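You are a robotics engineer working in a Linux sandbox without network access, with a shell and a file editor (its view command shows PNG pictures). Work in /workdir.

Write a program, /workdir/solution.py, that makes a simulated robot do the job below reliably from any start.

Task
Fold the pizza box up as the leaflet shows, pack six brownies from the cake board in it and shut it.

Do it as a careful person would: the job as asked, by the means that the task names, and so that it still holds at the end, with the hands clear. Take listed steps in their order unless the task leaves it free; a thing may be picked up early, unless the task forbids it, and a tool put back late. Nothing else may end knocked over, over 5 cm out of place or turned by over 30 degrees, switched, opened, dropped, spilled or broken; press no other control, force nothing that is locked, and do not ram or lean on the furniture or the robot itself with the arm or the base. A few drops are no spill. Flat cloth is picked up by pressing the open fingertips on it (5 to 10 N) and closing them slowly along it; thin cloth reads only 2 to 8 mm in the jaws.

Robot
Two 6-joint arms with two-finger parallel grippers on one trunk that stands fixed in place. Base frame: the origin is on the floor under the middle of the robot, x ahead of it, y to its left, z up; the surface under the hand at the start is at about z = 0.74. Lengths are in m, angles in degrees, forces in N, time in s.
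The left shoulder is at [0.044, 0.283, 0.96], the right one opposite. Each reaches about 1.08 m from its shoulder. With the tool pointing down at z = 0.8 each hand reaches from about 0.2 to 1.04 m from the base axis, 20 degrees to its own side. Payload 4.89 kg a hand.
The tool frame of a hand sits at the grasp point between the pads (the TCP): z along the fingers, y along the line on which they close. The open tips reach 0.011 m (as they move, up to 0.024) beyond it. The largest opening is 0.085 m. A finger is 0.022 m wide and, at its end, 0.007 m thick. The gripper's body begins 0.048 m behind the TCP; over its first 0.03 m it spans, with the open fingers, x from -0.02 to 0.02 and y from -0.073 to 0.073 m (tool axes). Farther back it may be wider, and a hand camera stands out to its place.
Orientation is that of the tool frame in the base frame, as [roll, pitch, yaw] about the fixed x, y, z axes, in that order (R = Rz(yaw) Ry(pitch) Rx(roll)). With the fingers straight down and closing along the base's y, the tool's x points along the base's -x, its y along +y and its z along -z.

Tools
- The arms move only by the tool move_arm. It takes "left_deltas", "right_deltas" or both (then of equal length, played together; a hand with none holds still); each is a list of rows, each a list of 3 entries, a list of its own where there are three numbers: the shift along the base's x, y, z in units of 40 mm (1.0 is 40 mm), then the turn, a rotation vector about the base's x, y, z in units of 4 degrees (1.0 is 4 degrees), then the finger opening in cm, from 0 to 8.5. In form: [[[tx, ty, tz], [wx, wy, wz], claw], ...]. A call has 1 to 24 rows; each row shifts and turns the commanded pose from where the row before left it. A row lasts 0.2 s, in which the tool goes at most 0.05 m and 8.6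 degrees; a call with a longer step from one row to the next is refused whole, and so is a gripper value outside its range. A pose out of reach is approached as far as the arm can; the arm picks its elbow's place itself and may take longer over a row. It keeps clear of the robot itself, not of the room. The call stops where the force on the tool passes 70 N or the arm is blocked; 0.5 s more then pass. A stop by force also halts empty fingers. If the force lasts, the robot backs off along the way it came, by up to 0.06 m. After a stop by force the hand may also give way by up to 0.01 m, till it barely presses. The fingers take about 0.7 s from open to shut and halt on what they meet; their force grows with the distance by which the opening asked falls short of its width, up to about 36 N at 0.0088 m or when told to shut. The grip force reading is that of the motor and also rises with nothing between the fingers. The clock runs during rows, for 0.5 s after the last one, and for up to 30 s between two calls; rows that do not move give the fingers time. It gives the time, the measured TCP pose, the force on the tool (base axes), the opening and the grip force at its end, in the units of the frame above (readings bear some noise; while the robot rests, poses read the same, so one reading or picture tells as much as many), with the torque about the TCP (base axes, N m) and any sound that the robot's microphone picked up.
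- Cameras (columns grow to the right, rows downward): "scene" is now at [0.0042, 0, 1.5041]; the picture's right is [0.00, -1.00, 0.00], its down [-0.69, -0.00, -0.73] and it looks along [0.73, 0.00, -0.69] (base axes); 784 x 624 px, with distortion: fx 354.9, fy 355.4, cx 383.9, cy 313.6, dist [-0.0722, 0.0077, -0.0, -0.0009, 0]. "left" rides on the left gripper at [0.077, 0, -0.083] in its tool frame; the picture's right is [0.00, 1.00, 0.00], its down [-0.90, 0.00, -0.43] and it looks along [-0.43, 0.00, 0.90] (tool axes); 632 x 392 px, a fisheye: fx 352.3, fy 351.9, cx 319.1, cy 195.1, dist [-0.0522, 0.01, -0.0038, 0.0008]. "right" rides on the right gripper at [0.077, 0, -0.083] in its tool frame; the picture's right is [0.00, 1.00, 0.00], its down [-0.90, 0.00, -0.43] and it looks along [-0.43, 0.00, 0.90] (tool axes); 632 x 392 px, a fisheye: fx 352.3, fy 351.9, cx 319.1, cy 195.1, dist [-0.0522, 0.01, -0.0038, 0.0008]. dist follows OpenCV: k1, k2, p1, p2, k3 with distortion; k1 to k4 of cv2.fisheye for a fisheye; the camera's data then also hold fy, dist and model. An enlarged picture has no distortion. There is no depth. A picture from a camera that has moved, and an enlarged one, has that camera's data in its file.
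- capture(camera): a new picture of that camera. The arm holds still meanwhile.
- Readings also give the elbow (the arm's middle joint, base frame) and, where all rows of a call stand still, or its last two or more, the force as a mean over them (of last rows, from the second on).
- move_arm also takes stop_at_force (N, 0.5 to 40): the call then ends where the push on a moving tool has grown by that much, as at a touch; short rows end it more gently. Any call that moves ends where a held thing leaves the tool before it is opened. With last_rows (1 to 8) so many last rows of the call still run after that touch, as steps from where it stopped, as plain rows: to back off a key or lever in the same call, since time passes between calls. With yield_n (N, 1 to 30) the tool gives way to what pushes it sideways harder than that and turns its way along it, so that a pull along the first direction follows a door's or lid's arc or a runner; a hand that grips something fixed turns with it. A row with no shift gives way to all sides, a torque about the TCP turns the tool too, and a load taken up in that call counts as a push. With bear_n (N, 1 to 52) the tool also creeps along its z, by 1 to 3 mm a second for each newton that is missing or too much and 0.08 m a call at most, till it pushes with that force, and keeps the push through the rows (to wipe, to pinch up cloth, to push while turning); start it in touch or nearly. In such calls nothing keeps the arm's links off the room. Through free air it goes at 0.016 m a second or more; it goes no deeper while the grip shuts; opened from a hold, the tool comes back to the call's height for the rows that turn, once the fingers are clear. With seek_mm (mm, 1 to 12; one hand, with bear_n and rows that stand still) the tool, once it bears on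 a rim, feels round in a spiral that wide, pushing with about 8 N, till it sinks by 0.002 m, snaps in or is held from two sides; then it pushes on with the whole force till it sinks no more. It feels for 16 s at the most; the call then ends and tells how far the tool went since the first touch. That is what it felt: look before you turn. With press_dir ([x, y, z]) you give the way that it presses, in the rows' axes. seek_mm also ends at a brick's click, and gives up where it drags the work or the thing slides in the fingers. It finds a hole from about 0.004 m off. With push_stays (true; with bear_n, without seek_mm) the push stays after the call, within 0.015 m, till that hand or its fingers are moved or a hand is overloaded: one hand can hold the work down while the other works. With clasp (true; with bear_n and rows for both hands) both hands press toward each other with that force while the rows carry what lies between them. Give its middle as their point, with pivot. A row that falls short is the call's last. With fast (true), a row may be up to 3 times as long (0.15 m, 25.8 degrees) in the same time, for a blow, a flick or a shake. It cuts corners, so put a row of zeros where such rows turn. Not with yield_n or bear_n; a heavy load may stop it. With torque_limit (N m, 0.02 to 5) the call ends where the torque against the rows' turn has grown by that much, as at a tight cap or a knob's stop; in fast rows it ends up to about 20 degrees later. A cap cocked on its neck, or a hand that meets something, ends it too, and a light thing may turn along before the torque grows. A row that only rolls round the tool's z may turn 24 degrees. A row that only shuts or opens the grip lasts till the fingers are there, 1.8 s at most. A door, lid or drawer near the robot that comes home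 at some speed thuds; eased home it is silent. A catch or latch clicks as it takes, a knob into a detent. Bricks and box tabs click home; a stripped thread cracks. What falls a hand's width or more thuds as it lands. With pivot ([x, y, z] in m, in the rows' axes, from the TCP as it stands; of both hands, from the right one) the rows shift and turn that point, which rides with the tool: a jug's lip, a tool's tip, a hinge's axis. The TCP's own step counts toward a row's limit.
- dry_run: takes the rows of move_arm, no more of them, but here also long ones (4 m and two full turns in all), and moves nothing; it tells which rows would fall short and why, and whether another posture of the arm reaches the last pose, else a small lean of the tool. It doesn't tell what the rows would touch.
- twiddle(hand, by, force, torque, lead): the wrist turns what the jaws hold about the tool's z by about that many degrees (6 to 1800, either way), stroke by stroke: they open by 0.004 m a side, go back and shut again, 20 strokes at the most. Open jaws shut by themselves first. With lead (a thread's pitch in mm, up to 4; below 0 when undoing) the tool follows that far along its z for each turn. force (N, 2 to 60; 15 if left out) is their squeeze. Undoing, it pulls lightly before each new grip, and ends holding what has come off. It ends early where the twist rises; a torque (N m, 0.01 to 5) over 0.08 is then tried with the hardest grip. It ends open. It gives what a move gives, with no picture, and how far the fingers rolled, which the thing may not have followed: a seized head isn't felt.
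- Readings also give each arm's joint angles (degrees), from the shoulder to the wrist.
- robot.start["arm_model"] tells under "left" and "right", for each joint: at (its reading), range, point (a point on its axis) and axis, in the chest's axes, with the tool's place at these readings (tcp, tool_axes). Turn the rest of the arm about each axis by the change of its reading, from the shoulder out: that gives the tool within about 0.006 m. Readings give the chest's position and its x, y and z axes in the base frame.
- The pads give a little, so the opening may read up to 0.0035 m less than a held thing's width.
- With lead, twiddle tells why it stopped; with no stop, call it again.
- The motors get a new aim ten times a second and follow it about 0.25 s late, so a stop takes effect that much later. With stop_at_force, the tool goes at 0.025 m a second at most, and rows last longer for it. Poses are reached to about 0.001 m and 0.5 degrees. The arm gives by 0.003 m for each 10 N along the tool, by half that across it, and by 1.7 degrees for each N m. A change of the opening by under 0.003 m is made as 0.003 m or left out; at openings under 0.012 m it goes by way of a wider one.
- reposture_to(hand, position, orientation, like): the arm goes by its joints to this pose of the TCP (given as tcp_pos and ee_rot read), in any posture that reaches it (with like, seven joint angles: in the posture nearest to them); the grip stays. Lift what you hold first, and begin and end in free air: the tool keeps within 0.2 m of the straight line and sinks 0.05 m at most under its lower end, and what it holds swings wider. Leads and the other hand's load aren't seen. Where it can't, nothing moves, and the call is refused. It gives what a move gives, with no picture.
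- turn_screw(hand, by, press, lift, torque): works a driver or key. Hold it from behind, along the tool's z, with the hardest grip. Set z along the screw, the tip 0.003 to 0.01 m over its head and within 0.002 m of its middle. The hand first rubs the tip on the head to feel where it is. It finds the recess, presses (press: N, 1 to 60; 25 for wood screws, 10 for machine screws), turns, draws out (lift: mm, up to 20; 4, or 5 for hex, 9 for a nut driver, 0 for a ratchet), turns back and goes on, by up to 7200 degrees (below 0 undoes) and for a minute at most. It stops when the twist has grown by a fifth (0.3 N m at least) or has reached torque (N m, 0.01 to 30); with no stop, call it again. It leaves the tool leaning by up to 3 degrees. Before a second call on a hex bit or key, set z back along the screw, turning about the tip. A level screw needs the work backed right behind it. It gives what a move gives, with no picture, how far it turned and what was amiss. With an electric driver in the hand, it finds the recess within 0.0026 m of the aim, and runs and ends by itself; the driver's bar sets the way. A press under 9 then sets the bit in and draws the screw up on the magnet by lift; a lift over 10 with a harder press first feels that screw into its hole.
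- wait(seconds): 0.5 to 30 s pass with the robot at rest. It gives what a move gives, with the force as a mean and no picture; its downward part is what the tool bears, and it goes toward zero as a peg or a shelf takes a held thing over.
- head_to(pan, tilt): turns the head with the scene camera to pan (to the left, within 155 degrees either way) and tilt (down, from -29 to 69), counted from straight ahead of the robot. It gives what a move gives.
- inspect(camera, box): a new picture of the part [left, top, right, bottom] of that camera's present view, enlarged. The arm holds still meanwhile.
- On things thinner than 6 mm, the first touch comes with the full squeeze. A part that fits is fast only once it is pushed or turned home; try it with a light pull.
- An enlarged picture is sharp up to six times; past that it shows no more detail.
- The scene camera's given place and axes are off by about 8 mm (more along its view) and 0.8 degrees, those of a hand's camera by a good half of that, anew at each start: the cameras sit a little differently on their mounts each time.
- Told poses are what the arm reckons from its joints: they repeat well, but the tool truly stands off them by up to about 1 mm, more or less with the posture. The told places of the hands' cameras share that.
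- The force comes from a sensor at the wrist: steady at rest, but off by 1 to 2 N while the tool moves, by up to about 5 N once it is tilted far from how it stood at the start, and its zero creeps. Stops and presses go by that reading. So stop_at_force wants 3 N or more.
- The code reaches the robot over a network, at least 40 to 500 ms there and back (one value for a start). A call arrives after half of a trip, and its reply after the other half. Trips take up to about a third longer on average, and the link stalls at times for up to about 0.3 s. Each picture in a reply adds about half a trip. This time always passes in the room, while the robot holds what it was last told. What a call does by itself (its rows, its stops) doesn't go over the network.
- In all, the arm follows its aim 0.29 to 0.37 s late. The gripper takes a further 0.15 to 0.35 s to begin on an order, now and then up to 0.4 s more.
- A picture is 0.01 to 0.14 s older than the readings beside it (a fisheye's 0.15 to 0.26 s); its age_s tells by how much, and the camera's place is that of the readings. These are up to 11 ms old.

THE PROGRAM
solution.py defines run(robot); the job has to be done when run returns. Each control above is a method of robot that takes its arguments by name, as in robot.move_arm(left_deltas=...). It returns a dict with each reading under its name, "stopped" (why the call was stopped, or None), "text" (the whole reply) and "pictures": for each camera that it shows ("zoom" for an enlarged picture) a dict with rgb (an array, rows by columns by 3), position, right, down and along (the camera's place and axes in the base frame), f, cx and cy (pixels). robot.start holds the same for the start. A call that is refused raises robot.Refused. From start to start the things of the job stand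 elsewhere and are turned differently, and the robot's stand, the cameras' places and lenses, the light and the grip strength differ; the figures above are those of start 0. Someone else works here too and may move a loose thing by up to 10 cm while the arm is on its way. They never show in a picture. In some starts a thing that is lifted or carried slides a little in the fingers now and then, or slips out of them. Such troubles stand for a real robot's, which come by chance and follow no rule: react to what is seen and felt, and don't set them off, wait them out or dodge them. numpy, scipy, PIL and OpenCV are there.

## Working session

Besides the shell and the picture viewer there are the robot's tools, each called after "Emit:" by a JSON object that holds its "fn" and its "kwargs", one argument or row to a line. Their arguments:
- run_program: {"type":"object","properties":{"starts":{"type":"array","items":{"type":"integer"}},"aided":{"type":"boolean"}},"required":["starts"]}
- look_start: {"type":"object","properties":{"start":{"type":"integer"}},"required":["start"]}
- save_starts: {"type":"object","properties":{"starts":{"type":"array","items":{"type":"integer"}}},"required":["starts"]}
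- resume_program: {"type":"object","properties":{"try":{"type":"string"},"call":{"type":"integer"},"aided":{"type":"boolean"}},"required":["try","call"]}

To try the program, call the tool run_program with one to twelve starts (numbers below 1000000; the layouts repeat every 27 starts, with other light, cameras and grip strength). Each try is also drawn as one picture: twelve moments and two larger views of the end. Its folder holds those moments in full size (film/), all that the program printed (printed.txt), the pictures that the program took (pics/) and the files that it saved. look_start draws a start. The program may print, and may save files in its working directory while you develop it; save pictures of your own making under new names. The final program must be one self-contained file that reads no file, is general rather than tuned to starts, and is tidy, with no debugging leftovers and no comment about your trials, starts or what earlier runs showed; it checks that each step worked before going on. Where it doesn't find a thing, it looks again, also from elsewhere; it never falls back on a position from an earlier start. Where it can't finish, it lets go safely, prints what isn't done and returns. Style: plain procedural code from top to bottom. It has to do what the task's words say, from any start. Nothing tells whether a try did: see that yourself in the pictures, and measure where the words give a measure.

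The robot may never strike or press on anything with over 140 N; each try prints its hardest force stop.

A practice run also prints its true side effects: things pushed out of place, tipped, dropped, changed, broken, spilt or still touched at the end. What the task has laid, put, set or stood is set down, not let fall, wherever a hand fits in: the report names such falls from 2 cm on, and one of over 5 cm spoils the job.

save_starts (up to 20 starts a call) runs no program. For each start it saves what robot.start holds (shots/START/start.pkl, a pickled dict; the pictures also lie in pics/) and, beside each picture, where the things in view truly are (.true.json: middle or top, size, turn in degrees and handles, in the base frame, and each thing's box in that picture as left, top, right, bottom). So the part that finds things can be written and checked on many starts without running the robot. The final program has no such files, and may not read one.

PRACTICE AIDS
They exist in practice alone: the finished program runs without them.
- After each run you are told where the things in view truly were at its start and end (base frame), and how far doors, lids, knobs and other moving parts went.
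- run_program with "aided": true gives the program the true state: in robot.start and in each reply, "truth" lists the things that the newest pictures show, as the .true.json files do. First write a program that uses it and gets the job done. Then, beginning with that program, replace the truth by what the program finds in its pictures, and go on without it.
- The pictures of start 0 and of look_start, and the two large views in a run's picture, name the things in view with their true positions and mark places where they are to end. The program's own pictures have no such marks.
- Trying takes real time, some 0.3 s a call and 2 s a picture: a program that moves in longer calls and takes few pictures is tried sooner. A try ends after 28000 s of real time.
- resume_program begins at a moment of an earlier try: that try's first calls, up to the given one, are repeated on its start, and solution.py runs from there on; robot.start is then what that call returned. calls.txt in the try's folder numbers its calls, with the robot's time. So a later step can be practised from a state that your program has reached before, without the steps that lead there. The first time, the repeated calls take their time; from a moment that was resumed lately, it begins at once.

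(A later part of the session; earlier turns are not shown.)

```bash
cd /workdir && cat src/c_motion.py src/d_tray.py
```

```text
# ---------------------------------------------------------------- motion, all in the box frame

def box_axes():
    return rot(EZ, S.state['yaw'])


def to_room(point):
    return box_axes() @ point + [S.state['x'], S.state['y'], TABLE]


def to_box(point):
    return box_axes().T @ (np.array(point) - [S.state['x'], S.state['y'], TABLE])


def reached(hand):
    return to_box(S.reading[hand + '_tcp_pos'])


def aimed(hand):
    return to_box(S.aim[hand][0])


def force(hand):
    return box_axes().T @ S.reading[hand + '_ft_force']


def grip(hand):
    return S.reading[hand + '_grip_width']


def sync(hand):
    """Takes the hand's measured pose as the one that the next rows start from."""
    turn = Rotation.from_euler('xyz', S.reading[hand + '_ee_rot'], degrees=True).as_matrix()
    S.aim[hand][:2] = np.array(S.reading[hand + '_tcp_pos']), turn


def leg(hand, point, turn=None, opening=None):
    """Shift, rotation vector and opening that lead from the hand's aim to a waypoint, its new aim."""
    old_point, old_turn, old_opening = S.aim[hand]
    S.aim[hand] = [old_point if point is None else to_room(point),
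                   old_turn if turn is None else box_axes() @ turn,
                   old_opening if opening is None else opening]
    spin = Rotation.from_matrix(S.aim[hand][1] @ old_turn.T).as_rotvec(degrees=True)
    return S.aim[hand][0] - old_point, spin, float(S.aim[hand][2])


def move(paths, step=0.04, turn=8.0, **options):
    """Plays a list of waypoints (point, tool axes, opening) for each hand in paths; None keeps a value.

    Returns why the robot stopped early, or None.
    """
    rows = {hand: [] for hand in paths}
    for i in range(max(map(len, paths.values()))):
        legs = {hand: leg(hand, *path[min(i, len(path) - 1)]) for hand, path in paths.items()}
        size = max(max(np.linalg.norm(shift) / step, np.linalg.norm(spin) / turn) for shift, spin, _ in legs.values())
        count = max(1, int(np.ceil(size - 1e-6)))
        for hand, (shift, spin, opening) in legs.items():
            rows[hand] += [[(shift / count / 0.04).tolist(), (spin / count / 4).tolist(), opening]] * count
    if 'press_dir' in options:
        options['press_dir'] = (box_axes() @ options['press_dir']).tolist()
    for first in range(0, max(map(len, rows.values())), 24):
        S.reading = S.robot.move_arm(**{hand + '_deltas': rows[hand][first:first + 24] for hand in rows}, **options)
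        S.clicks += S.reading['text'].count('click')
        if S.reading['stopped']:
            break
    stopped = S.reading['stopped']
    for hand in paths:
        astray = np.linalg.norm(reached(hand) - aimed(hand)) > 0.004 and np.linalg.norm(force(hand)) < 4
        if stopped or astray or 'bear_n' in options:
            sync(hand)
    if stopped and 'left the tool' in stopped:
        raise Slipped('something slipped in the fingers')
    if stopped and 'stop_at_force' not in options:
        raise Failed('the arm was stopped: ' + stopped)
    return stopped


def shift(hand, offset, opening=None, **options):
    return move({hand: [(aimed(hand) + offset, None, opening)]}, **options)


def jaws(hand, opening):
    move({hand: [(None, None, opening)]})


def rise(hands, height):
    """Takes the hands straight up, till their TCPs are at least that high."""
    for _ in range(3):
        low = [hand for hand in hands if reached(hand)[2] < height - 0.01]
        with suppress(Slipped):
            if low:
                move({hand: [((*aimed(hand)[:2], height),)] for hand in low})


def bear(hand, newtons, direction=-EZ, rows=6):
    """Presses with a force that stays until this hand is moved again."""
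    move({hand: [(None,)] * rows}, bear_n=newtons, push_stays=True, press_dir=direction)


def touch_card(hand):
    """Lowers the fingertips on to a panel that lies on the table."""
    move({hand: [((*aimed(hand)[:2], 0.04),)]}, step=0.02)
    if not shift(hand, -0.04 * EZ, step=0.002, stop_at_force=4):
        raise Failed('there is no card under the fingers')


def pin(hand, newtons):
    """Holds the box down from where the hand hovers, and looks where it lies now."""
    touch_card(hand)
    bear(hand, newtons)
    require(look() < 0.015, 'the box moved as it was being held down')


def hover(paths, anywhere=False):
    """Follows the waypoints, and the box too for as long as it is seen to have moved."""
    move(paths)
    for _ in range(4):
        moved = look()
        require(anywhere or in_place(0.03, 9), 'the box is not where it was put')
        for hand in paths:
            if np.linalg.norm(S.aim[hand][0] - S.reading[hand + '_tcp_pos']) > 0.002:
                sync(hand)
        move({hand: path[-1:] for hand, path in paths.items()})
        if moved < 0.005:
            return
    raise Failed('the box does not lie still')


def park(hands=HANDS):
    rise(hands, 0.2)
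    move({hand: [(to_box(PARKED[hand]), down(-S.state['yaw']))] for hand in hands})


def require(condition, trouble):
    if not condition:
        raise Failed(trouble)


def in_place(distance, angle):
    """Is the box this near to the place chosen for the work?"""
    x, y, yaw = (S.work[key] - S.state[key] for key in POSE)
    return np.hypot(x, y) < distance and abs(yaw) < angle


def holds_card(hand):
    return 0.0012 < grip(hand) < 0.005


def take_panel(hand, holding, angles, opening, back):
    """Feels for a loose panel at one angle after another, and tells at which it is gripped.

    holding(angle, opening, back) is the waypoint that lies back from the grip at that angle.
    """
    for angle in angles:
        move({hand: [holding(angle, opening, back)]})
        if not move({hand: [holding(angle, opening)]}, step=0.01, stop_at_force=8):
            jaws(hand, 0)
            if holds_card(hand):
                return angle
            jaws(hand, opening)
        move({hand: [holding(angle, opening, back)]})
    raise Failed('the fingers do not find a panel')


# ---------------------------------------------------------------- looking

POSE = {'x': 0.03, 'y': 0.03, 'yaw': 5.0}


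def mount(camera, size):
    return {(camera, i): size * (0.008 if i < 3 else 0.8) for i in range(6)}


def snapshot(camera):
    S.robot.wait(seconds=0.5)
    return prepared(S.robot.capture(camera=camera)['pictures'][camera], camera)


def turn_head(pan, tilt):
    S.reading = S.robot.head_to(pan=pan, tilt=tilt)
    S.scene = snapshot('scene')


def zoom(middle, half):
    """An enlarged picture of the head camera that reaches half to each side of a point in the room."""
    limit = np.array(S.scene['rgb'].shape[1::-1]) - 1
    size = half * S.scene['f'] / np.linalg.norm(middle - S.scene['position']) * np.array([1, 0.8])
    centre = np.clip(project(S.scene, S.state, middle), size, limit - size)
    box = [int(value) for value in (*(centre - size), *(centre + size))]
    return prepared(S.robot.inspect(camera='scene', box=box)['pictures']['zoom'], 'scene')


def zoom_on_box(wider=0.0):
    corners = outline(S.state)
    return zoom((corners.min(0) + corners.max(0)) / 2, np.ptp(corners[:, 1]) / 2 + 0.08 + wider)


def expect(angles, loose=True):
    """Notes how hinges stand now; the loose ones are fitted anew in every picture."""
    S.state.update(angles)
    S.loose = (S.loose - set(angles)) | (set(angles) if loose else set())


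def folds(stride):
    """The box as it is thought to lie, with every slope that its loose walls and lid might have."""
    keys = [key for key in ('front', 'back', 'lid') if key in S.loose]
    return [{**S.state, **dict(zip(keys, slopes))} for slopes in product(range(0, 91, stride), repeat=len(keys))]


def fit_box(pic, starts, reaches=(0.012, 0.005, 0.002), beat=0):
    """Fits the box to a picture from each start, and takes over the best match if more than beat points match."""
    spread = {**POSE, **dict.fromkeys(sorted(S.loose, key=str), 8.0)}
    state, matches = max((fit([pic], start, spread, reaches) for start in starts), key=lambda result: result[1])
    if matches > beat:
        S.state.update({key: state[key] for key in (*POSE, 'front', 'back', 'lid')})
    return max(matches, beat)


def locate(pic, beat=0):
    """Looks for the box all over a picture."""
    start = search(pic, [S.state, *folds(30)], S.state['yaw'] + np.arange(-60, 61, 5.0), 0.18)
    return fit_box(pic, [start], (0.02, 0.012, 0.005, 0.002), beat)


def look():
    """Finds the box anew and tells how far any corner of its floor is from where it was thought to be."""
    corners = [(s * HALF_X, e * HALF_Y, 0) for s in (-1, 1) for e in (-1, 1)]
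    before = [to_room(corner) for corner in corners]
    pic = zoom_on_box()
    starts = [S.state]
    if S.loose & {'front', 'back', 'lid'}:
        starts.append(max(folds(6), key=lambda state: cover(pic, state)))
    matches = fit_box(pic, starts)
    require(matches > 100 or locate(zoom_on_box(0.14), 1.5 * matches), 'the box is not to be seen')
    return max(np.linalg.norm(to_room(corner) - place) for corner, place in zip(corners, before))


def view_from_above(x, y, yaw):
    """A picture that the left hand's camera takes from high over this place."""
    point = np.array([x, y, TABLE + 0.34]) - down(yaw) @ [0.077, 0, -0.083]
    move({'left': [(to_box(point), down(yaw - S.state['yaw']), 8.5)]})
    return snapshot('left')


def look_round():
    """Finds the box when it may be anywhere, if need be with the left hand's camera."""
    if not locate(zoom_on_box(0.25)):
        locate(view_from_above(0.6, S.state['y'] + 0.05, 0))
        park(['left'])
    look()


def find_blank(attempt):
    """Finds the flat blank and, from views of it from three sides, how the cameras sit on their mounts."""
    park()
    turn_head(8 + 8 * attempt, 44)
    S.state = search(S.scene, [dict(S.state, x=0.7, y=0.15)], np.arange(-90, 90, 5.0), 0.3 + 0.1 * attempt)
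    S.state = fit([zoom_on_box()], S.state, POSE, (0.025, 0.012, 0.005))[0]
    x, y, _ = to_room((0, 0.075, 0))
    views = [view_from_above(min(x, 0.7), y - 0.21, 80), view_from_above(min(x - 0.1, 0.66), y, 0),
             view_from_above(min(x, 0.7), y + 0.21, -80)]
    park(['left'])
    state = search(views[1], [S.state], S.state['yaw'] + np.arange(-6, 7, 3.0), 0.12)
    state = fit(views, state, POSE, (0.025, 0.015, 0.01))[0]
    state, seen_by_hand = fit(views, state, {**POSE, **mount('left', 0.6)})
    state, seen_by_head = fit([zoom_on_box()], state, mount('scene', 1), (0.04, 0.025, 0.012, 0.005, 0.002))
    believable = all(abs(state[key]) < 4 * spread for key, spread in mount('scene', 1).items())
    require(seen_by_hand and seen_by_head and believable, 'the flat box is not to be seen')
    S.state = state


def brownies_near(middle, half):
    return find_brownies(zoom(middle, half + 0.03), S.state, S.board_corners, middle, half)


def table_edge():
    """How far ahead the table begins in front of the board; 0 if that is not to be seen."""
    middle = np.array([0.6, S.board[1] + 0.02, TABLE])
    pic = zoom(middle, 0.22)
    grid, uv, _ = level_view(pic, S.state, middle, 0.11, 0.002)
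    off_table = (sample(pic['bare'], uv).mean(1) < 0.3) & (grid[:, 0, 0] < S.board_corners[:, 0].min())
    return max(grid[off_table, 0, 0] + 0.025, default=0)


def find_board(attempt):
    """Finds the six brownies, from them the outline of their board, and the table's edge."""
    if attempt:
        turn_head(8 - 5 * attempt, 44)
    rough = brownies_near(np.array([0.75, S.state['y'] - 0.3 - 0.05 * attempt, TABLE]), 0.38)
    require(rough, 'no brownie is to be seen')
    S.board = np.median([place for place, _ in rough], 0)
    places = np.array([place[:2] for place, _ in brownies_near(S.board, 0.19 + 0.04 * attempt)], np.float32)
    require(len(places) >= len(SLOTS), 'six brownies are not to be seen')
    middle, size, turn = cv2.minAreaRect(places)
    S.board_corners = cv2.boxPoints((middle, np.add(size, 0.075), turn))
    S.edge = table_edge()


# ---------------------------------------------------------------- sides, ears and front wall

def under_leaflet():
    """The points along the blank's far edge beyond which there is card instead of table."""
    pic = zoom_on_box()
    rims = [RIMS[name] for name in (('ear', 1, -1), ('side', 1), ('ear', 1, 1), ('wing', 1))]
    points = np.vstack([(rim + 0.005 * outward)[outward[:, 0] > 0.7] for rim, outward in rims])
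    uv = project(pic, S.state, [[to_room(point) for point in points]])
    return points[sample(pic['card'], uv)[0] > 0.5]


def free_blank(attempt):
    """Eases the leaflet off the blank if it stands on its edge, as it would be dragged along."""
    covered = under_leaflet()
    if len(covered) < 3:
        return
    turn, holder = down(0, (-1, 0.5), 42), down(0, (-0.6, -1), 38)
    y = covered[:, 1].max() - 0.025
    goal = np.array([HALF_X + WALL + 0.008 + 0.004 * attempt, y, 0.014]) - turn @ (0, 0, TIP)
    held = np.array([-0.06, np.clip(y - 0.1, -0.06, 0.06), 0])
    hover({'left': [(goal + (-0.06, 0.02, 0.1), turn, 0)],
           'right': [(held + 0.14 * EZ, holder, 0), (held + 0.09 * EZ, holder, 0)]}, anywhere=True)
    pin('right', 50)
    move({'left': [(goal - 0.06 * EX,)]})
    zero = force('left')
    for _ in range(4):
        move({'left': [(goal,)] * 8}, step=0.003)
        if np.linalg.norm(force('left') - zero) < 5 and look() < 0.003:
            break
    shift('left', (-0.05, 0, 0.03))
    park()
    look()
    require(len(under_leaflet()) < 3, 'the leaflet stands on the flat box')


def slide_blank():
    """Slides and turns the flat blank under the open left fingers, till it lies at the place of work.

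    They press near an end of the back wall, where it turns best, but never beyond the table's edge.
    """
    for _ in range(6):
        if in_place(0.012, 3.5):
            return
        goal = dict(S.work, yaw=S.work['yaw'] + 0.15 * (S.work['yaw'] - S.state['yaw']))
        spot = (0.08, 0.112)
        if S.state['x'] > S.edge + 0.09:
            spot = (-0.08, 0.112)
            goal['x'] = max(goal['x'], S.edge + 0.07)
        hover({'left': [((*spot, 0.14), down(), 8.5), ((*spot, 0.08), down(), 8.5)]}, anywhere=True)
        touch_card('left')
        height = reached('left')[2]
        move({'left': [(None,)] * 3}, bear_n=8)
        S.state.update(goal)
        with suppress(Slipped):
            move({'left': [((*spot, height), down())]}, step=0.008, turn=3, bear_n=8)
        rise(['left'], 0.14)
        look()
    require(in_place(0.02, 6), 'the flat box does not follow the fingers')


def slide_by_side():
    """Takes the half-folded box by its near side and slides it to the place of work."""
    leaning = rot(EY, -8)

    def holding(_, opening, above=0.0):
        return leaning @ [0, 0, 0.03 + TIP + above] + [-HALF_X, 0, CARD / 2], leaning @ down(90), opening

    hover({'left': [holding(0, 5, 0.12), holding(0, 5, 0.07)]}, anywhere=True)
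    take_panel('left', holding, [0], 5, 0.07)
    S.state.update(S.work)
    move({'left': [holding(0, 0)]}, step=0.012, turn=3)
    jaws('left', 3)
    move({'left': [holding(0, 3, 0.12)]})
    look()


def place_blank(attempt):
    """Brings the blank to where both arms reach all of it, clear of the board."""
    if not S.work:
        nearest = min(outline(S.state)[:, 0].min(), S.board_corners[:, 0].min())
        S.work = {'x': np.clip(nearest + 0.085, 0.7, 0.735),
                  'y': max(0.18, S.board_corners[:, 1].max() + 0.225), 'yaw': 3.0}
    slide_blank()


def seat(hand, edge, out, newtons):
    """Presses the flank of the shut fingers against a cut edge; tells whether it is there, down by the table."""
    point = edge + out * (FINGER + 0.005)
    move({hand: [(point + (TIP + 0.004) * EZ,)]}, step=0.01)
    on_table = shift(hand, -0.0055 * EZ, step=0.001, stop_at_force=3)
    height = (reached(hand)[2] if on_table else TIP) - 0.0005
    require(height < TIP + 0.0015, 'the fingers do not get down beside an edge')
    move({hand: [(point + height * EZ,)]})
    met = shift(hand, -0.016 * out, step=0.0012, stop_at_force=5)
    if met:
        bear(hand, newtons, -out)
    return met


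def arc(hand, out, radius, first, last, ease=0.0, **options):
    """Carries the hand up round a crease; out is the direction from the crease to the hand."""
    start = aimed(hand) - radius * (out * cos(first) + EZ * sin(first))
    angles = np.linspace(first, last, int((last - first) / 2.5) + 1)[1:]
    move({hand: [(start + radius * (out * cos(a) + EZ * sin(a)) + out * ease * (a - first) / (last - first),)
                 for a in angles]}, **options)


def fold_side(attempt, s):
    """Lifts a side by friction on its edge and creases it far past upright, as it springs back."""
    y, out = 0.035, s * EX
    holder = down(0, (-0.3 * s - 0.3, -1), 35)
    hover({'left': [((s * 0.17, y, 0.14), down(), 0), ((s * 0.17, y, 0.1), down(), 0)],
           'right': [((-0.01 * s, -0.08, 0.14), holder, 0), ((-0.01 * s, -0.05, 0.1), holder, 0)]})
    pin('right', 45)
    edge = np.array([s * (HALF_X + WALL), y, 0])
    move({'left': [(edge + out * (FINGER + 0.005) + 0.035 * EZ,)]})
    zero = force('left')
    for newtons in np.arange(16.0, 23, 2) + attempt:
        lifted = not seat('left', edge, out, newtons)
        if not lifted:
            arc('left', out, WALL, 0, 24, bear_n=newtons, press_dir=-out)
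            lifted = (force('left') - zero) @ out > 3
        move({'left': [((edge[0] + s * (FINGER + 0.012), y, aimed('left')[2]),)]}, step=0.008)
        expect({('side', s): 7 if lifted else 2}, False)
        look()
        if lifted:
            break
    if seat('left', edge, out, 10):
        arc('left', out, WALL, 8, 60, 0.002)

    def pushing(a):
        return ((s * (HALF_X + FINGER + 0.042 * cos(a) + 0.001 * sin(a)), y,
                 TIP + 0.001 + 0.042 * sin(a) - 0.001 * cos(a)),)

    expect({('side', s): 82, ('ear', s, -1): -28, ('ear', s, 1): -28})
    move({'left': [pushing(90)]}, step=0.004)
    move({'left': [pushing(a) for a in range(95, 156, 5)]})
    folded = np.linalg.norm(force('left') - zero) > 3.5
    move({'left': [pushing(a) for a in (159, 163, 166)]})
    move({'left': [pushing(a) for a in range(150, 59, -15)]})
    rise(HANDS, 0.14)
    if not folded:
        expect({('side', s): 0, ('ear', s, -1): 0, ('ear', s, 1): 0})
    require(folded, 'a side does not come up')


def fold_ear(attempt, s, e):
    """Takes an ear between the jaws, lifts it over the edge of the flat wall and swings it far past its place."""
    if reached('right')[2] > 0.05:
        holder = down(90, (0, -1), 40)
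        hover({'right': [((-0.02, -0.19, 0.14), holder, 0), ((-0.02, -0.18, 0.09), holder, 0)]})
        pin('right', 15)
    leaning = rot(EY, s * (6 if (s, e) == (1, -1) else 8))

    def holding(a, opening, above=0.0):
        swing = rot(EZ, s * e * a)
        point = np.array([0, e * EAR_Y, 0.022 + TIP + above]) + swing @ [0, e * 0.047, 0]
        return leaning @ point + [s * HALF_X, 0, CARD / 2], leaning @ swing @ down(-s * e * 90), opening

    first = take_panel('left', holding, (-25, 25, 70), 5.5, 0.07)
    lift = 0.003 + 0.0015 * attempt
    move({'left': [holding(a, 0, lift) for a in np.linspace(first, first + 37, 7)]})
    require(holds_card('left'), 'an ear catches on the wall beside it')
    expect({('ear', s, e): 83})
    move({'left': [holding(a, 0, lift * np.clip((70 - a) / 50, 0, 1)) for a in np.linspace(first + 37, 158, 22)[1:]]})
    held = holds_card('left')
    move({'left': [holding(a, 0) for a in np.linspace(158, 85, 10)[1:]]})
    jaws('left', 2)
    move({'left': [holding(85, 2, 0.09)]})
    require(held, 'an ear slipped from the fingers')
    require(look() < 0.025 and in_place(0.03, 9), 'the box turned with an ear')


def lift_front(attempt):
    """Lifts the front wall with the inner wall, by friction on the inner wall's short edge."""
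    holder, edge = down(-90, (0, 1), 35), np.array([-INNER_X, -0.185, 0])
    beside = edge - EX * 0.023
    rise(HANDS, 0.14)
    hover({'left': [((0, -0.04, 0.15), holder, 0), ((0, -0.05, 0.1), holder, 0)],
           'right': [(beside + 0.14 * EZ, down(), 0), (beside + 0.1 * EZ, down(), 0)]})
    pin('left', 48)
    expect({'front': S.state['front']})
    radius = -edge[1] - HALF_Y
    for newtons in np.arange(13.0, 18, 2) + attempt:
        if S.state['front'] > 28:
            break
        move({'right': [(beside + 0.04 * EZ,)]})
        require(seat('right', edge, -EX, newtons), 'the fingers do not meet the inner wall')
        for first, last, ease in ((0, 12, 0), (12, 40, 0), (40, 88, 3)):
            if force('right')[0] < -4:
                arc('right', -EY, radius, first, last, bear_n=newtons - ease, press_dir=EX)
        move({'right': [((beside[0] - 0.005, *aimed('right')[1:]),)]}, step=0.008)
        move({'right': [(beside + [-0.005, -0.06, 0.12],)]})
        look()
    rise(HANDS, 0.15)
    require(S.state['front'] > 28, 'the front wall does not come up')


def pin_floor():
    """Holds the floor down with the left hand, leaving the front wall free."""
    if reached('left')[2] > 0.05:
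        holder = down(0, (0, 1), 35)
        hover({'left': [((0, 0.035, 0.15), holder, 0), ((0, 0.035, 0.11), holder, 0)]})
        pin('left', 30)


def bend_inner_wall(attempt):
    """Creases the inner wall, so that pressing on it later rolls it over and doesn't flatten the front."""
    pin_floor()

    def holding(front, bend, opening, back=0.0):
        point = (np.array([-0.02, -HALF_Y, CARD / 2]) + WALL * across(180 - front)
                 + WALL_TOP * across(180 - front - 0.15 * bend) + 0.03 * across(180 - front - bend))
        turn = rot(EX, 90 - front - bend) @ rot(EY, -20)
        return point + turn @ EZ * (TIP + back), turn @ down(), opening

    front = S.state['front']
    move({'right': [((-0.12, -0.2, 0.15), None, 4.5)]})
    take_panel('right', lambda *grasp: holding(front, *grasp), (0, 40), 4.5, 0.05)
    expect({'inner': 46})
    move({'right': [holding(*angles, 0) for angles in ((39, 30), (35, 60), (25, 85), (15, 105))]}, turn=5, step=0.005)
    held = holds_card('right')
    move({'right': [holding(30, 52, 0)]}, turn=5, step=0.005)
    jaws('right', 3)
    move({'right': [holding(30, 52, 3, 0.05)]})
    require(held, 'the inner wall slipped from the fingers')
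    expect({'front': 36})


def roll_front(attempt):
    """The right hand stands the front wall up and bears on its top, the left rolls the inner wall down."""
    pin_floor()
    turn = down(90, (0, -1), 30)

    def behind_ridge(front, off=0.0):
        point = (np.array([-0.018, -HALF_Y, CARD / 2]) + (WALL + WALL_TOP) * across(180 - front)
                 + (CARD / 2 + off) * across(270 - front))
        slid = FINGER * np.clip((90 - front) / 40, 0, 1)
        return point + rot(EX, 30) @ [0, -slid, TIP + 0.002], turn, 0

    start = behind_ridge(30, 0.015)[0]
    move({'right': [(start + [0, -0.03, 0.08], turn, 0), (start + [0, -0.01, 0], turn, 0)]})
    move({'right': [behind_ridge(a) for a in range(30, 91, 5)]})
    bear('right', 20)
    rise(['left'], 0.15)
    expect({'front': 90, 'top': 4, 'inner': 58})
    look()
    for s in (1, -1):
        beside, against = (np.array([s * (HALF_X + CARD / 2 + FINGER + gap), 0.035, TIP + 0.035]) for gap in (0.02, -0.002))
        move({'left': [(beside + 0.08 * EZ, down()), (beside,)]})
        move({'left': [(against,)]}, step=0.005)
        move({'left': [(beside,), (beside + 0.08 * EZ,)]})

    def on_inner_wall(bend):
        ridge = np.array([0.024, -HALF_Y, CARD / 2 + WALL]) + WALL_TOP * across(90 - np.clip(bend - 100, 0, 80))
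        point = ridge + 0.039 * across(90 - bend) + (CARD / 2 + FINGER * abs(sin(bend - 125))) * across(180 - bend)
        return point + TIP * across(55), down(-90, (0, 1), 35), 0

    point, axes, _ = on_inner_wall(60)
    move({'left': [(point + (0, 0.02, 0.04), axes, 0), (point + 0.03 * EZ,)]})
    for first, last in ((60, 120), (125, 140), (145, 160), (165, 170), (175, 180), (185, 185)):
        move({'left': [on_inner_wall(bend) for bend in range(first, last + 1, 5)]})
        require(np.linalg.norm(force('left')) < 50, 'the inner wall jams')
    bear('left', 8, -EY, 8)
    for first, last, newtons in ((30, 15, 25), (15, 0, 35), (0, 0, 50)):
        sync('right')
        tip = reached('right') - TIP * across(90 + first)
        move({'right': [(tip + TIP * across(90 + a), down(90, (0, -1), a)) for a in np.linspace(first, last, 7)[1:]]},
             bear_n=newtons, push_stays=True, press_dir=-EZ)
    sync('left')
    shift('left', (0, 0.005, 0), step=0.003)
    rise(['right'], 0.11)
    move({'right': [((-0.02, -0.18, 0.16),)]})
    shift('left', (0, 0.025, 0.03))
    rise(HANDS, 0.16)
    require(S.clicks >= 2, 'the tabs of the inner wall do not click into their slots')
    expect(dict.fromkeys(['front', 'top', 'inner', *[key for s in (-1, 1) for key in (('side', s), ('ear', s, -1))]], 89.5), False)
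    S.rolled = True
    S.work.update(y=max(0.18, S.board_corners[:, 1].max() + 0.16), yaw=8.0)
```

```bash
cd /workdir && cat src/e_lid.py; cat dev/hooks.py
```

```text
# ---------------------------------------------------------------- back wall, lid, wings and flap

def on_front_wall(tilt, opening=0, above=0.0):
    return tilted(np.array([0, -0.0828, 0.048 + above]), tilt), rot(EX, tilt) @ down(), opening


def take_tray():
    """Grips the finished front wall with the right hand."""
    if S.tray_held:
        return
    rise(['right'], 0.14)
    hover({'right': [on_front_wall(0, 4, 0.1), on_front_wall(0, 4, 0.06)]}, anywhere=True)
    touched = move({'right': [on_front_wall(0, 4)]}, step=0.005, stop_at_force=8)
    require(not touched, 'the fingers do not fit over the front wall')
    jaws('right', 0)
    require(0.005 < grip('right') < 0.012, 'the front wall is not between the fingers')
    S.tray_held = True


def tilt_tray(tilt):
    if tilt != S.state['tilt']:
        move({'right': [on_front_wall(a) for a in np.linspace(S.state['tilt'], tilt, 9)[1:]]})
        S.state['tilt'] = tilt


def slide_tray():
    """Takes the box by its front wall and, unless it is there, slides it to the place of work."""
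    take_tray()
    require(grip('right') > 0.005, 'the front wall slipped from the fingers')
    if not in_place(0.01, 3):
        tilt_tray(0)
        S.state.update(S.work)
        move({'right': [on_front_wall(0)]}, step=0.012, turn=3)


def release_tray():
    if S.tray_held:
        tilt_tray(0)
        jaws('right', 3)
        S.tray_held = False
        rise(['right'], 0.14)


def tuck_back_ear(attempt, s):
    """Creases a back ear further, so that it doesn't stand in the back wall's way."""
    move({'left': [((0, 0.2, 0.2), down(), 0)]})
    slide_tray()
    look()

    def pushing(a, height=0.022):
        along, behind = np.array([-s * sin(a), cos(a), 0]), np.array([s * cos(a), sin(a), 0])
        room = CARD / 2 + FINGER * abs(behind[0]) + 0.0135 * abs(behind[1])
        return (np.array([s * HALF_X, EAR_Y, height + TIP]) + 0.04 * along + room * behind,)

    move({'left': [pushing(65, 0.09), pushing(65)]})
    move({'left': [pushing(a) for a in np.linspace(65, 174, 14)]})
    move({'left': [pushing(a) for a in np.linspace(174, 80, 8)] + [pushing(80, 0.09)]})
    expect({('ear', s, 1): 91}, False)


def raise_lid(attempt):
    """Tips the box so that the flap lifts off the table, and raises lid and back wall from beneath."""
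    if attempt:
        for s in (-1, 1):
            tuck_back_ear(attempt, s)
    turn = down(0, (0, 1), 45)

    def beneath(a):
        return np.array([0, HALF_Y, CARD / 2]) + 0.225 * across(a) - 0.006 * across(a + 90) + TIP * across(45), turn

    move({'left': [((0, 0.2, 0.26), None, 0), ((0, 0.41, 0.24), turn)]})
    tilt_tray(14 + 2 * attempt)
    expect({'back': S.state['back'], 'lid': S.state['lid']})
    move({'left': [((0, 0.41, 0.075),), ((0, 0.335, 0.075),)]})
    move({'left': [beneath(a) for a in np.linspace(18, 35, 7)],
          'right': [on_front_wall(a) for a in np.linspace(S.state['tilt'] - 2, 0, 7)]})
    S.state['tilt'] = 0
    move({'left': [beneath(a) for a in range(40, 101, 5)]})
    move({'left': [beneath(a) for a in range(90, 19, -10)]})
    shift('left', 0.11 * across(10))
    rise(['left'], 0.3)
    expect({'back': 28, 'lid': 3})
    look()
    require(S.state['back'] > 10, 'the back wall does not come up')


def lid_frame(back, lid, tilt=0):
    """The middle of the lid's crease, the direction along the lid and that out of its inner face."""
    crease = tilted(np.array([0, HALF_Y, CARD / 2]) + WALL * across(back), tilt)
    return crease, across(tilt + back + lid), across(tilt + back + lid + 90)


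def offer_lid():
    """Tips the box so that the left hand can get at the lid's edges, and looks where they are."""
    slide_tray()
    tilt_tray(18)
    look()


def fold_wing(attempt, s):
    """Takes a wing by its front corner and creases it past square."""
    offer_lid()
    crease, along, inward = lid_frame(S.state['back'], S.state['lid'], S.state['tilt'])

    def holding(a, opening, back=0.0):
        out = s * cos(a) * EX + sin(a) * inward
        z = -(cos(8) * along + sin(8) * out)
        x = -s * (cos(8) * out - sin(8) * along)
        return crease + s * WING_X * EX + 0.125 * along + 0.031 * out - z * (TIP + back), tool(z, np.cross(z, x)), opening

    first = take_panel('left', holding, (0, 35, 60), 6.5, 0.12)
    expect({('wing', s): 55})
    move({'left': [holding(a, 0) for a in np.linspace(first, 110, 17)[1:]]})
    held = holds_card('left')
    move({'left': [holding(a, 0) for a in np.linspace(110, 55, 8)[1:]]})
    jaws('left', 2.5)
    move({'left': [holding(55, 2.5, 0.12)]})
    require(held, 'a wing slipped from the fingers')


def fold_flap(attempt):
    """Takes the flap and creases it past square while the box comes down level."""
    offer_lid()
    back, lid, tilt = (S.state[key] for key in ('back', 'lid', 'tilt'))

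    def holding(done, a, opening, off=0.0):
        tipped, slope = tilt * (1 - done), back + (12 - back) * done
        crease, along, _ = lid_frame(slope, lid, tipped)
        way = tipped + slope + lid + a
        return crease + LID * along + (0.022 + TIP + off) * across(way), rot(EX, way - 90) @ down(), opening

    first = take_panel('left', lambda *grasp: holding(0, *grasp), (0, 35, 60), 6.5, 0.08)
    expect({'flap': 65, 'back': 19, 'lid': 5})
    shares = np.linspace(0, 1, 20)[1:]
    move({'left': [holding(done, first + (125 - first) * done, 0) for done in shares],
          'right': [on_front_wall(tilt * (1 - done)) for done in shares]})
    S.state['tilt'] = 0
    held = holds_card('left')
    move({'left': [holding(1, a, 0) for a in np.linspace(125, 64, 10)[1:]]})
    jaws('left', 3)
    move({'left': [holding(1, 64, 3, 0.07)]})
    rise(['left'], 0.28)
    require(held, 'the flap slipped from the fingers')


# ---------------------------------------------------------------- brownies

def step_aside():
    """Takes the right hand to where it hides neither box nor board."""
    rise(['right'], 0.14)
    move({'right': [(to_box((0.66, S.board[1] - 0.27, 0.96)), down(90), 6.4)]})


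def bring_tray(attempt):
    """Sets the box beside the board, well on the table, where the right hand reaches both."""
    park(['left'])
    release_tray()
    step_aside()
    find_board(attempt)
    y = S.board_corners[:, 1].max() + 0.11
    farthest = min(0.79, RIGHT_BASE[0] - 0.033 + np.sqrt(0.9 ** 2 - (y - 0.02 - RIGHT_BASE[1]) ** 2))
    S.work.update(x=max(0.7, min(S.edge + HALF_X + 0.02, farthest)), y=y, yaw=0.0)
    slide_tray()
    release_tray()


def survey():
    """The slots that are filled, and the brownies that stand anywhere else."""
    step_aside()
    look()
    require(in_place(0.03, 9), 'the box is not where it was put')
    inside = [brownie for brownie in brownies_near(to_room((0, 0, 0)), 0.14) if in_box(brownie[0], S.state)]
    for half in (0.19, 0.28, 0.38):
        loose = [brownie for brownie in brownies_near(S.board, half) if not in_box(brownie[0], S.state)]
        if len(inside) + len(loose) >= len(SLOTS):
            break
    filled = []
    for place, yaw in inside:
        slots = [slot for slot in SLOTS if (np.abs(to_box(place)[:2] - slot[:2]) < (0.011, 0.008)).all()]
        filled += slots
        if not slots:
            loose.append((place, yaw))
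    return filled, loose


def at_brownie(brownie, lean, above=0.0, opening=None):
    """The right hand at a brownie's place and turn in the room, or that much higher."""
    spin = rot(EZ, brownie[1] - S.state['yaw'])
    offset = (above + S.sag + 0.003 + FINGER * sin(lean)) * EZ + GRIP_TIP * across(90 + lean)
    return to_box(brownie[0]) + spin @ offset, spin @ down(90, (0, -1), lean), opening


def on_floor(x, y):
    return to_room((x, y, CARD)), S.state['yaw']


def holds_brownie():
    return np.mean([S.robot.wait(seconds=0.5)['right_finger_force'] for _ in range(4)]) > 0.4


def check_grasp():
    """Finds how far the brownie has slid down in the fingers, by the pattern on its top."""
    first, place = S.grasp
    steps = np.linspace(-0.016, 0.016, 33)
    top = np.stack(np.meshgrid(steps, steps, [BROWNIE_HEIGHT]), -1)[:, :, 0] + place

    def patch(pic, drop):
        return sample(pic['rgb'][..., 1], project(first, S.state, top - drop * EZ)).ravel()

    now = snapshot('right')
    likeness, drop = max((np.corrcoef(patch(first, 0), patch(now, drop))[0, 1] - 10 * drop, drop)
                         for drop in np.arange(0, BROWNIE_HEIGHT, 0.0005))
    if likeness > 0.45:
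        S.sag = drop
    else:
        require(holds_brownie(), 'a brownie slipped from the fingers')


def carry(waypoint, **options):
    """Moves the right hand with a brownie. So light a grip gives false alarms, so it goes on if it can."""
    for _ in range(5):
        try:
            return move({'right': [waypoint]}, **options)
        except Slipped:
            require(holds_brownie(), 'a brownie slipped from the fingers')
    raise Failed('the fingers do not keep still on a brownie')


def lower(brownie, lean, above):
    """Lowers a brownie by feel to that height over a place; it touches early if it has slid."""
    for _ in range(4):
        waypoint = at_brownie(brownie, lean, above)
        if not carry(waypoint, step=0.0035, stop_at_force=4) or reached('right')[2] < waypoint[0][2] + 0.0025:
            return
        check_grasp()
    raise Failed("something is in a brownie's way")


def set_down(brownie, lean):
    lower(brownie, lean, 0.001)
    move({'right': [(None, None, 5.0)] * 4})


def pick_up(brownie, lean):
    """Takes a brownie with a light grip; returns where it stood when the hand had come."""
    S.sag = 0.0
    for _ in range(3):
        move({'right': [at_brownie(brownie, lean, 0.1, 6.4)]})
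        place = brownie[0]
        brownie = min(brownies_near(place, 0.15), key=lambda seen: np.linalg.norm(seen[0] - place), default=brownie)
        if np.linalg.norm(brownie[0] - place) < 0.005:
            break
    sync('right')
    move({'right': [at_brownie(brownie, lean, 0.06 if in_box(brownie[0], S.state) else 0.03)]}, step=0.025)
    touched = move({'right': [at_brownie(brownie, lean)]}, step=0.004, stop_at_force=4)
    require(not touched, 'the fingers do not fit over a brownie')
    jaws('right', 4.9)
    carry((None, None, 4.15))
    require(holds_brownie(), 'no brownie is between the fingers')
    S.grasp = snapshot('right'), brownie[0]
    return brownie


def pack_brownie(attempt, slot):
    """Takes a brownie, first any that has strayed into the box, and sets it down in a slot."""
    filled, loose = survey()
    if slot in filled:
        return
    require(loose, 'no brownie is to be seen')
    x, y, lowered = slot
    lean = 14 if y > 0 else 0

    def over_walls(brownie):
        return at_brownie(brownie, lean, TABLE + WALL + (0.021 if attempt else 0.015) - brownie[0][2])

    loose.sort(key=lambda seen: in_box(seen[0], S.state) + np.linalg.norm(seen[0][:2] - RIGHT_BASE))
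    taken = pick_up(loose[-1], lean)
    try:
        carry(over_walls(taken), step=0.015)
        check_grasp()
        require(S.sag < 0.006, 'a brownie slid in the fingers')
        carry(over_walls(on_floor(x, lowered)), step=0.025)
        check_grasp()
        look()
        require(in_place(0.03, 9), 'the box is not where it was put')
        carry(over_walls(on_floor(x, lowered)), step=0.025)
        lower(on_floor(x, lowered), lean, 0.006)
    except Failed:
        if holds_brownie():
            if np.linalg.norm((aimed('right') - over_walls(taken)[0])[:2]) > 0.01:
                carry(((*aimed('right')[:2], over_walls(taken)[0][2]),), step=0.015)
                carry(over_walls(taken), step=0.025)
            set_down(taken, lean)
        raise
    carry(at_brownie(on_floor(x, y), lean, 0.003), step=0.005)
    set_down(on_floor(x, y), lean)
    require(slot in survey()[0], 'a brownie is not in its place')


# ---------------------------------------------------------------- shutting

def palm(back, lid, out, far, slant, lean, off=0.0):
    """The open left hand: one fingertip lies on the lid's back, the other is at X = far.

    With slant, the far one reaches round the lid's edge on to the wing.
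    """
    crease, along, inward = lid_frame(back, lid)
    line = cos(slant) * EX + sin(slant) * inward
    z = -across(90 - lean)
    turn = tool(z - line * (z @ line), line)
    near = crease + out * along + EX * (far - 0.085 * line[0]) - inward * (0.001 + off + FINGER * abs(turn[:, 0] @ inward))
    return near + 0.0425 * line - 0.011 * turn[:, 2], turn, 8.5


def on_near_wing(back, lid, x):
    crease, along, inward = lid_frame(back, lid)
    turn = rot(EX, 15) @ down(0, (-1, 0), 25)
    return crease + 0.11 * along + 0.023 * inward + x * EX + turn @ [FINGER, 0, -TIP], turn, 0


def tuck_wings(attempt):
    """Swings the lid over with the left hand while both wings are held in, till they are inside the sides."""
    step_aside()
    look()
    back, lid = S.state['back'], S.state['lid']
    if back > 85 and lid > 50:
        return
    bent = np.clip(lid + 5, 13, 35)
    point, turn, opening = palm(back - 7, lid, 0.142, 0.0425, 0, 55)
    waiting = on_near_wing(80, bent, -0.16)
    hover({'left': [((0, 0.42, 0.26), turn, opening), (point + [0, 0.1, 0.03], turn, opening)],
           'right': [(waiting[0] + 0.05 * EZ, *waiting[1:])]})
    move({'left': [(point + [0, 0.06, 0.02],), (point,)]})
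    move({'left': [palm(*slopes, 0.142, 0.0425, 0, 55) for slopes in np.linspace((back, lid), (80, bent), 13)]})
    move({'left': [palm(80, bent, 0.11, 0.122, 0, 55)]}, step=0.015)

    def squeezing(slopes, x):
        return {'left': [palm(*pair, 0.11, x, 21, min(55, 180 - sum(pair))) for pair in slopes],
                'right': [on_near_wing(*pair, -x) for pair in slopes]}

    move(squeezing([(80, bent)], 0.122), step=0.015, turn=4)
    move(squeezing([(80, bent)], 0.088), step=0.005)
    swing = [*np.linspace((80, bent), (90, max(25, bent)), 7), *np.linspace((90, max(25, bent)), (90, 65), 13)[1:]]
    jammed = move(squeezing(swing[1:], 0.088), stop_at_force=14)
    move({'left': [(aimed('left') + 0.027 * EX,)], 'right': [(aimed('right') - 0.027 * EX,)]}, step=0.006)
    move({'left': [(aimed('left') + 0.05 * across(60),)], 'right': [((-0.16, -0.13, 0.18),)]})
    if not jammed:
        expect({'back': 90, 'lid': 63, ('wing', -1): 88, ('wing', 1): 88})
    step_aside()
    look()
    require(S.state['back'] > 85 and S.state['lid'] > 50, 'the wings do not go in between the sides')


def shoehorn(lid, flap):
    """The shut right fingers on the outside of the flap, above the front wall's top."""
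    crease, along, _ = lid_frame(90, lid)
    way, turn = 90 + lid + flap, down(90, (0, -1), 15)
    top = crease + LID * along
    point = top + across(way) * min(0.032, (top[2] - 0.066) / -sin(way)) - CARD / 2 * across(way + 90)
    return point + turn @ [FINGER, 0, -TIP], turn, 0


def shut_lid(attempt):
    """Lowers the lid while the right hand guides the flap in behind the front wall, then presses it home."""
    expect({'back': 90, ('wing', -1): 88, ('wing', 1): 88}, False)
    point, turn, _ = shoehorn(70, 50)
    hover({'left': [palm(90, 60, 0.1, 0.0425, 0, 25, 0.05)], 'right': [(point + [0, -0.1, 0.06], turn, 0)]})
    move({'left': [palm(90, 72, 0.1, 0.0425, 0, 25)]}, step=0.01, turn=4)
    move({'right': [(point + [0, -0.02, 0.03],), (point,)]})
    move({'right': [shoehorn(70, flap) for flap in range(55, 110, 6)]})
    angles = np.linspace(70, 80, 6)[1:]
    move({'left': [palm(90, a + 2 + 0.2 * (a - 70), 0.1, 0.0425, 0, 25) for a in angles],
          'right': [shoehorn(a, 179 - a) for a in angles]})
    move({'right': [(aimed('right') + [0, -0.03, 0.005],), (aimed('right') + [-0.05, -0.15, 0.1],)]}, step=0.02)
    move({'left': [palm(90, a, 0.1, 0.0425, 0, 25) for a in (86, 88, 90)]}, step=0.005)
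    move({'left': [(None,)] * 8}, bear_n=12, press_dir=-EZ)
    home = reached('left')[2] < 0.069
    park()
    require(home, 'the lid does not go down')
    expect({'flap': 89}, False)
    expect({'lid': 90})
    look()
    require(S.state['lid'] > 86, 'the lid does not stay shut')


# ---------------------------------------------------------------- the job

def clear_hands():
    """Lets go of whatever is held and takes both hands out of the way."""
    for hand in HANDS:
        sync(hand)
    for hand in HANDS:
        with suppress(*S.troubles):
            if hand == 'right' and S.tray_held:
                release_tray()
            elif 0.0012 < grip(hand) < 0.02:
                jaws(hand, 3)
                shift(hand, -0.05 * box_axes().T @ S.aim[hand][1][:, 2])
            elif 0.035 < grip(hand) < 0.046:
                jaws(hand, 5)
        with suppress(*S.troubles):
            rise([hand], 0.22)
    S.tray_held, S.state['tilt'] = False, 0
    with suppress(*S.troubles):
        park()


def recover():
    """Looks where the box has got to and, if need be, brings it back to the place of work."""
    look_round()
    if in_place(0.015, 5):
        return
    if S.rolled:
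        slide_tray()
        release_tray()
    elif S.state['side', -1] > 45:
        slide_by_side()
    else:
        slide_blank()


STEPS = [
    ('finding the flat box', find_blank, ()),
    ('finding the brownies', find_board, ()),
    ('freeing the flat box', free_blank, ()),
    ('laying the flat box within reach', place_blank, ()),
    *[('folding up the sides', fold_side, (s,)) for s in (-1, 1)],
    *[('folding in the ears', fold_ear, (s, e)) for e in (1, -1) for s in (-1, 1)],
    ('raising the front wall', lift_front, ()),
    ('creasing the inner wall', bend_inner_wall, ()),
    ('rolling the front wall over', roll_front, ()),
    *[('tucking in the back ears', tuck_back_ear, (s,)) for s in (-1, 1)],
    ('raising the lid', raise_lid, ()),
    *[('folding in the wings', fold_wing, (s,)) for s in (-1, 1)],
    ('folding in the flap', fold_flap, ()),
    ('bringing the box to the board', bring_tray, ()),
    *[('packing the brownies', pack_brownie, (slot,)) for slot in SLOTS],
    ('tucking in the wings', tuck_wings, ()),
    ('shutting the lid', shut_lid, ()),
]


def begin(robot):
    S.robot, S.reading = robot, robot.start
    S.troubles = (Failed, robot.Refused, ValueError, cv2.error)
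    S.aim = {hand: [None, None, 8.5] for hand in HANDS}
    for hand in HANDS:
        sync(hand)
    S.state = dict.fromkeys(['tilt', *POSE, *HINGES, *mount('scene', 0), *mount('left', 0), *mount('right', 0)], 0.0)
    S.board_corners = None
    S.work, S.loose, S.clicks, S.rolled, S.tray_held = {}, set(), 0, False, False


def carry_out(step, arguments):
    """Tries a step up to four times; returns what went wrong if it never worked."""
    for attempt in range(4):
        try:
            if attempt and S.work:
                recover()
            step(attempt, *arguments)
            return None
        except S.troubles as error:
            trouble = error
            clear_hands()
    return trouble


def run(robot):
    begin(robot)
    for number, (_, step, arguments) in enumerate(STEPS):
        trouble = carry_out(step, arguments)
        if trouble:
            undone = dict.fromkeys(name for name, _, _ in STEPS[number:])
            print(f'Stopped because {trouble}. Not done: {", ".join(undone)}.')
            return
    print('The box is folded, packed with six brownies and shut.')


# ================================================================ DEV HOOKS
import sys as _sys, pickle as _pickle, time as _time, traceback as _tb
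np.set_printoptions(precision=1,suppress=True,linewidth=200)
_D=SimpleNamespace(calls=0,truth={},now={},snaps=[],looks=[],pics=0)
def _log(*a):
    with open('log.txt','a') as f: print(*a,file=f)
def _ab(n): return ''.join(w[0] for w in n.split())
class _Robot:
    def __init__(s,r): s._r=r; s.start=r.start; s.Refused=r.Refused
    def __getattr__(s,n):
        def call(**k):
            _D.calls+=1; r=getattr(s._r,n)(**k)
            if 'truth' in r:
                _D.now={t['name'].replace('pizza box ',''):t for t in r['truth']}; _D.list=r['truth']; _D.truth.update(_D.now)
            for l in r.get('text','').splitlines():
                if 'heard' in l: _log('   ',l)
            return r
        return call
def _angles(all=False):
    return ' '.join('%s=%.0f'%(_ab(n),t['now']) for n,t in sorted((_D.truth if all else _D.now).items()) if abs(t.get('now',0))>1.5 and (all or abs(t['now']-89.5)>2.5))
def _boxerr():
    b=_D.now.get('pizza box')
    if not b: return 'box?'
    d=to_box(b['centre'])*1000; return 'box(%.1f %.1f %.1f%s)'%(d[0],d[1],(b['yaw']-S.state['yaw']+90)%180-90,' tilt%d'%b['tilt'] if b['tilt'] else '')
def _where():
    f=_sys._getframe(2); names=[]
    while f and f.f_code.co_name not in ('carry_out','run','_carry'):
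        if not f.f_code.co_name.startswith('_'): names.append((f.f_code.co_name,f.f_lineno))
        f=f.f_back
    return '%s:%d'%names[-1]+('/'+names[-2][0] if len(names)>1 else '') if names else '-'
_move0=move
def _move(paths,*a,**k):
    want={h:next((w[0] for w in p[::-1] if w[0] is not None),None) for h,p in paths.items()}
    try: return _move0(paths,*a,**k)
    finally:
        out=[]
        for h in paths:
            e=0 if want[h] is None or 'bear_n' in k or S.reading['stopped'] else np.linalg.norm(reached(h)-want[h])*1000
            out.append('%s%s F%s w%.1f%s'%(h[0],reached(h)*1000,force(h),grip(h)*1000,' OFF%.0f'%e if e>3.5 else ''))
        for h in HANDS:
            if h not in paths and reached(h)[2]<0.06: out.append('(%s z%.1f F%s)'%(h[0],reached(h)[2]*1000,force(h)))
        _log('  m',_D.calls,_where(),*out,('STOP '+S.reading['stopped'][15:70]) if S.reading['stopped'] else '',_angles(),_boxerr())
move=_move
_fit0=fit
def _fit(pics,state,spread,*a):
    r=_fit0(pics,state,spread,*a); _D.fits.append(r)
    _D.looks.append((_D.calls,dict(state),dict(spread),a,r,dict(_D.now)))
    return r
fit=_fit
_D.fits=[]
_fb0=fit_box
def _fb(pic,starts,*a):
    _D.fits=[]; ok=_fb0(pic,starts,*a)
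    _log('  LOOK',_D.calls,_where(),'ok' if ok else 'NOMATCH',_boxerr(),*['q%d '%q+' '.join('%s=%.0f'%(n,st[n]) for n in ('front','back','lid') if n in S.loose) for st,q in _D.fits],'| true',_angles())
    return ok
fit_box=_fb
_hb0=holds_brownie
def holds_brownie():
    f=[S.robot.wait(seconds=0.5)['right_finger_force'] for _ in range(4)]; _log('  HOLD',_where(),f,grip('right')); return np.mean(f)>0.4
_cg0=check_grasp
def check_grasp():
    _cg0(); _log('  SAG',_D.calls,_where(),'%.1f'%(S.sag*1000),[round((S.reading['right_tcp_pos'][2]-t['centre'][2])*1000) for t in getattr(_D,'list',[]) if t['name']=='brownie' and np.linalg.norm(np.array(t['centre'])-S.reading['right_tcp_pos'])<0.035])
_bn0=brownies_near
def _bn(m,h):
    r=_bn0(m,h); _log('  BR',_D.calls,_where(),h,[(np.round(to_box(q)*1000).astype(int).tolist(),round(y)) for q,y in r]); return r
brownies_near=_bn
_rec0=recover
def _rec():
    try: _rec0()
    except Exception as e:
        _log('FAIL recover',_D.calls,repr(e),'|',_angles(),_boxerr()); raise
recover=_rec
_carry0=carry_out
def _carry(step,arguments):
    n=[i for i,s in enumerate(STEPS) if s[1] is step and s[2]==arguments][0]
    _D.snaps.append((n,_D.calls,{k:v for k,v in vars(S).items() if k not in ('robot','reading','scene','troubles')}))
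    _D.snaps[-1]=_pickle.loads(_pickle.dumps(_D.snaps[-1]))
    _pickle.dump((_D.snaps,_D.looks),open('snap.pkl','wb'))
    def _step(attempt,*args):
        try: step(attempt,*args)
        except Exception as e:
            _log('FAIL',n,step.__name__,args,attempt,'call',_D.calls,e,'|',_angles(),_boxerr())
            if not isinstance(e,Failed): _log(_tb.format_exc())
            raise
    r=_carry0(_step,arguments)
    _log('STEP',n,step.__name__,arguments,'call',_D.calls,'t%.0f'%S.reading['clock'],'(%.3f %.3f %.1f)'%(S.state['x'],S.state['y'],S.state['yaw']),_boxerr(),_angles())
    return r
carry_out=_carry
_run0=run
def run(robot):
    global begin
    if _RESUME:
        n,_D.calls,saved=_pickle.loads(_RESUME); _begin0=begin
        def begin(r):
            S.troubles=(Failed,r.Refused,ValueError,cv2.error); S.robot=r; vars(S).update(saved); S.state={**dict.fromkeys(mount('right',0),0.0),**S.state}; S.scene=snapshot('scene'); S.reading=r.wait(seconds=0.5)
        STEPS[:n]=[('-',(lambda *a:None),())]*n
        global carry_out
        carry_out=lambda step,a:None if step.__name__=='<lambda>' else _carry(step,a)
    del STEPS[_UNTIL:]
    try: _run0(_Robot(robot))
    finally:
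        _pickle.dump((_D.snaps,_D.looks),open('snap.pkl','wb'))
        _log('END',_angles(True),[(np.round(to_box(t['centre'])*1000).astype(int).tolist(),t['tilt']) for t in getattr(_D,'list',[]) if t['name']=='brownie'])
```

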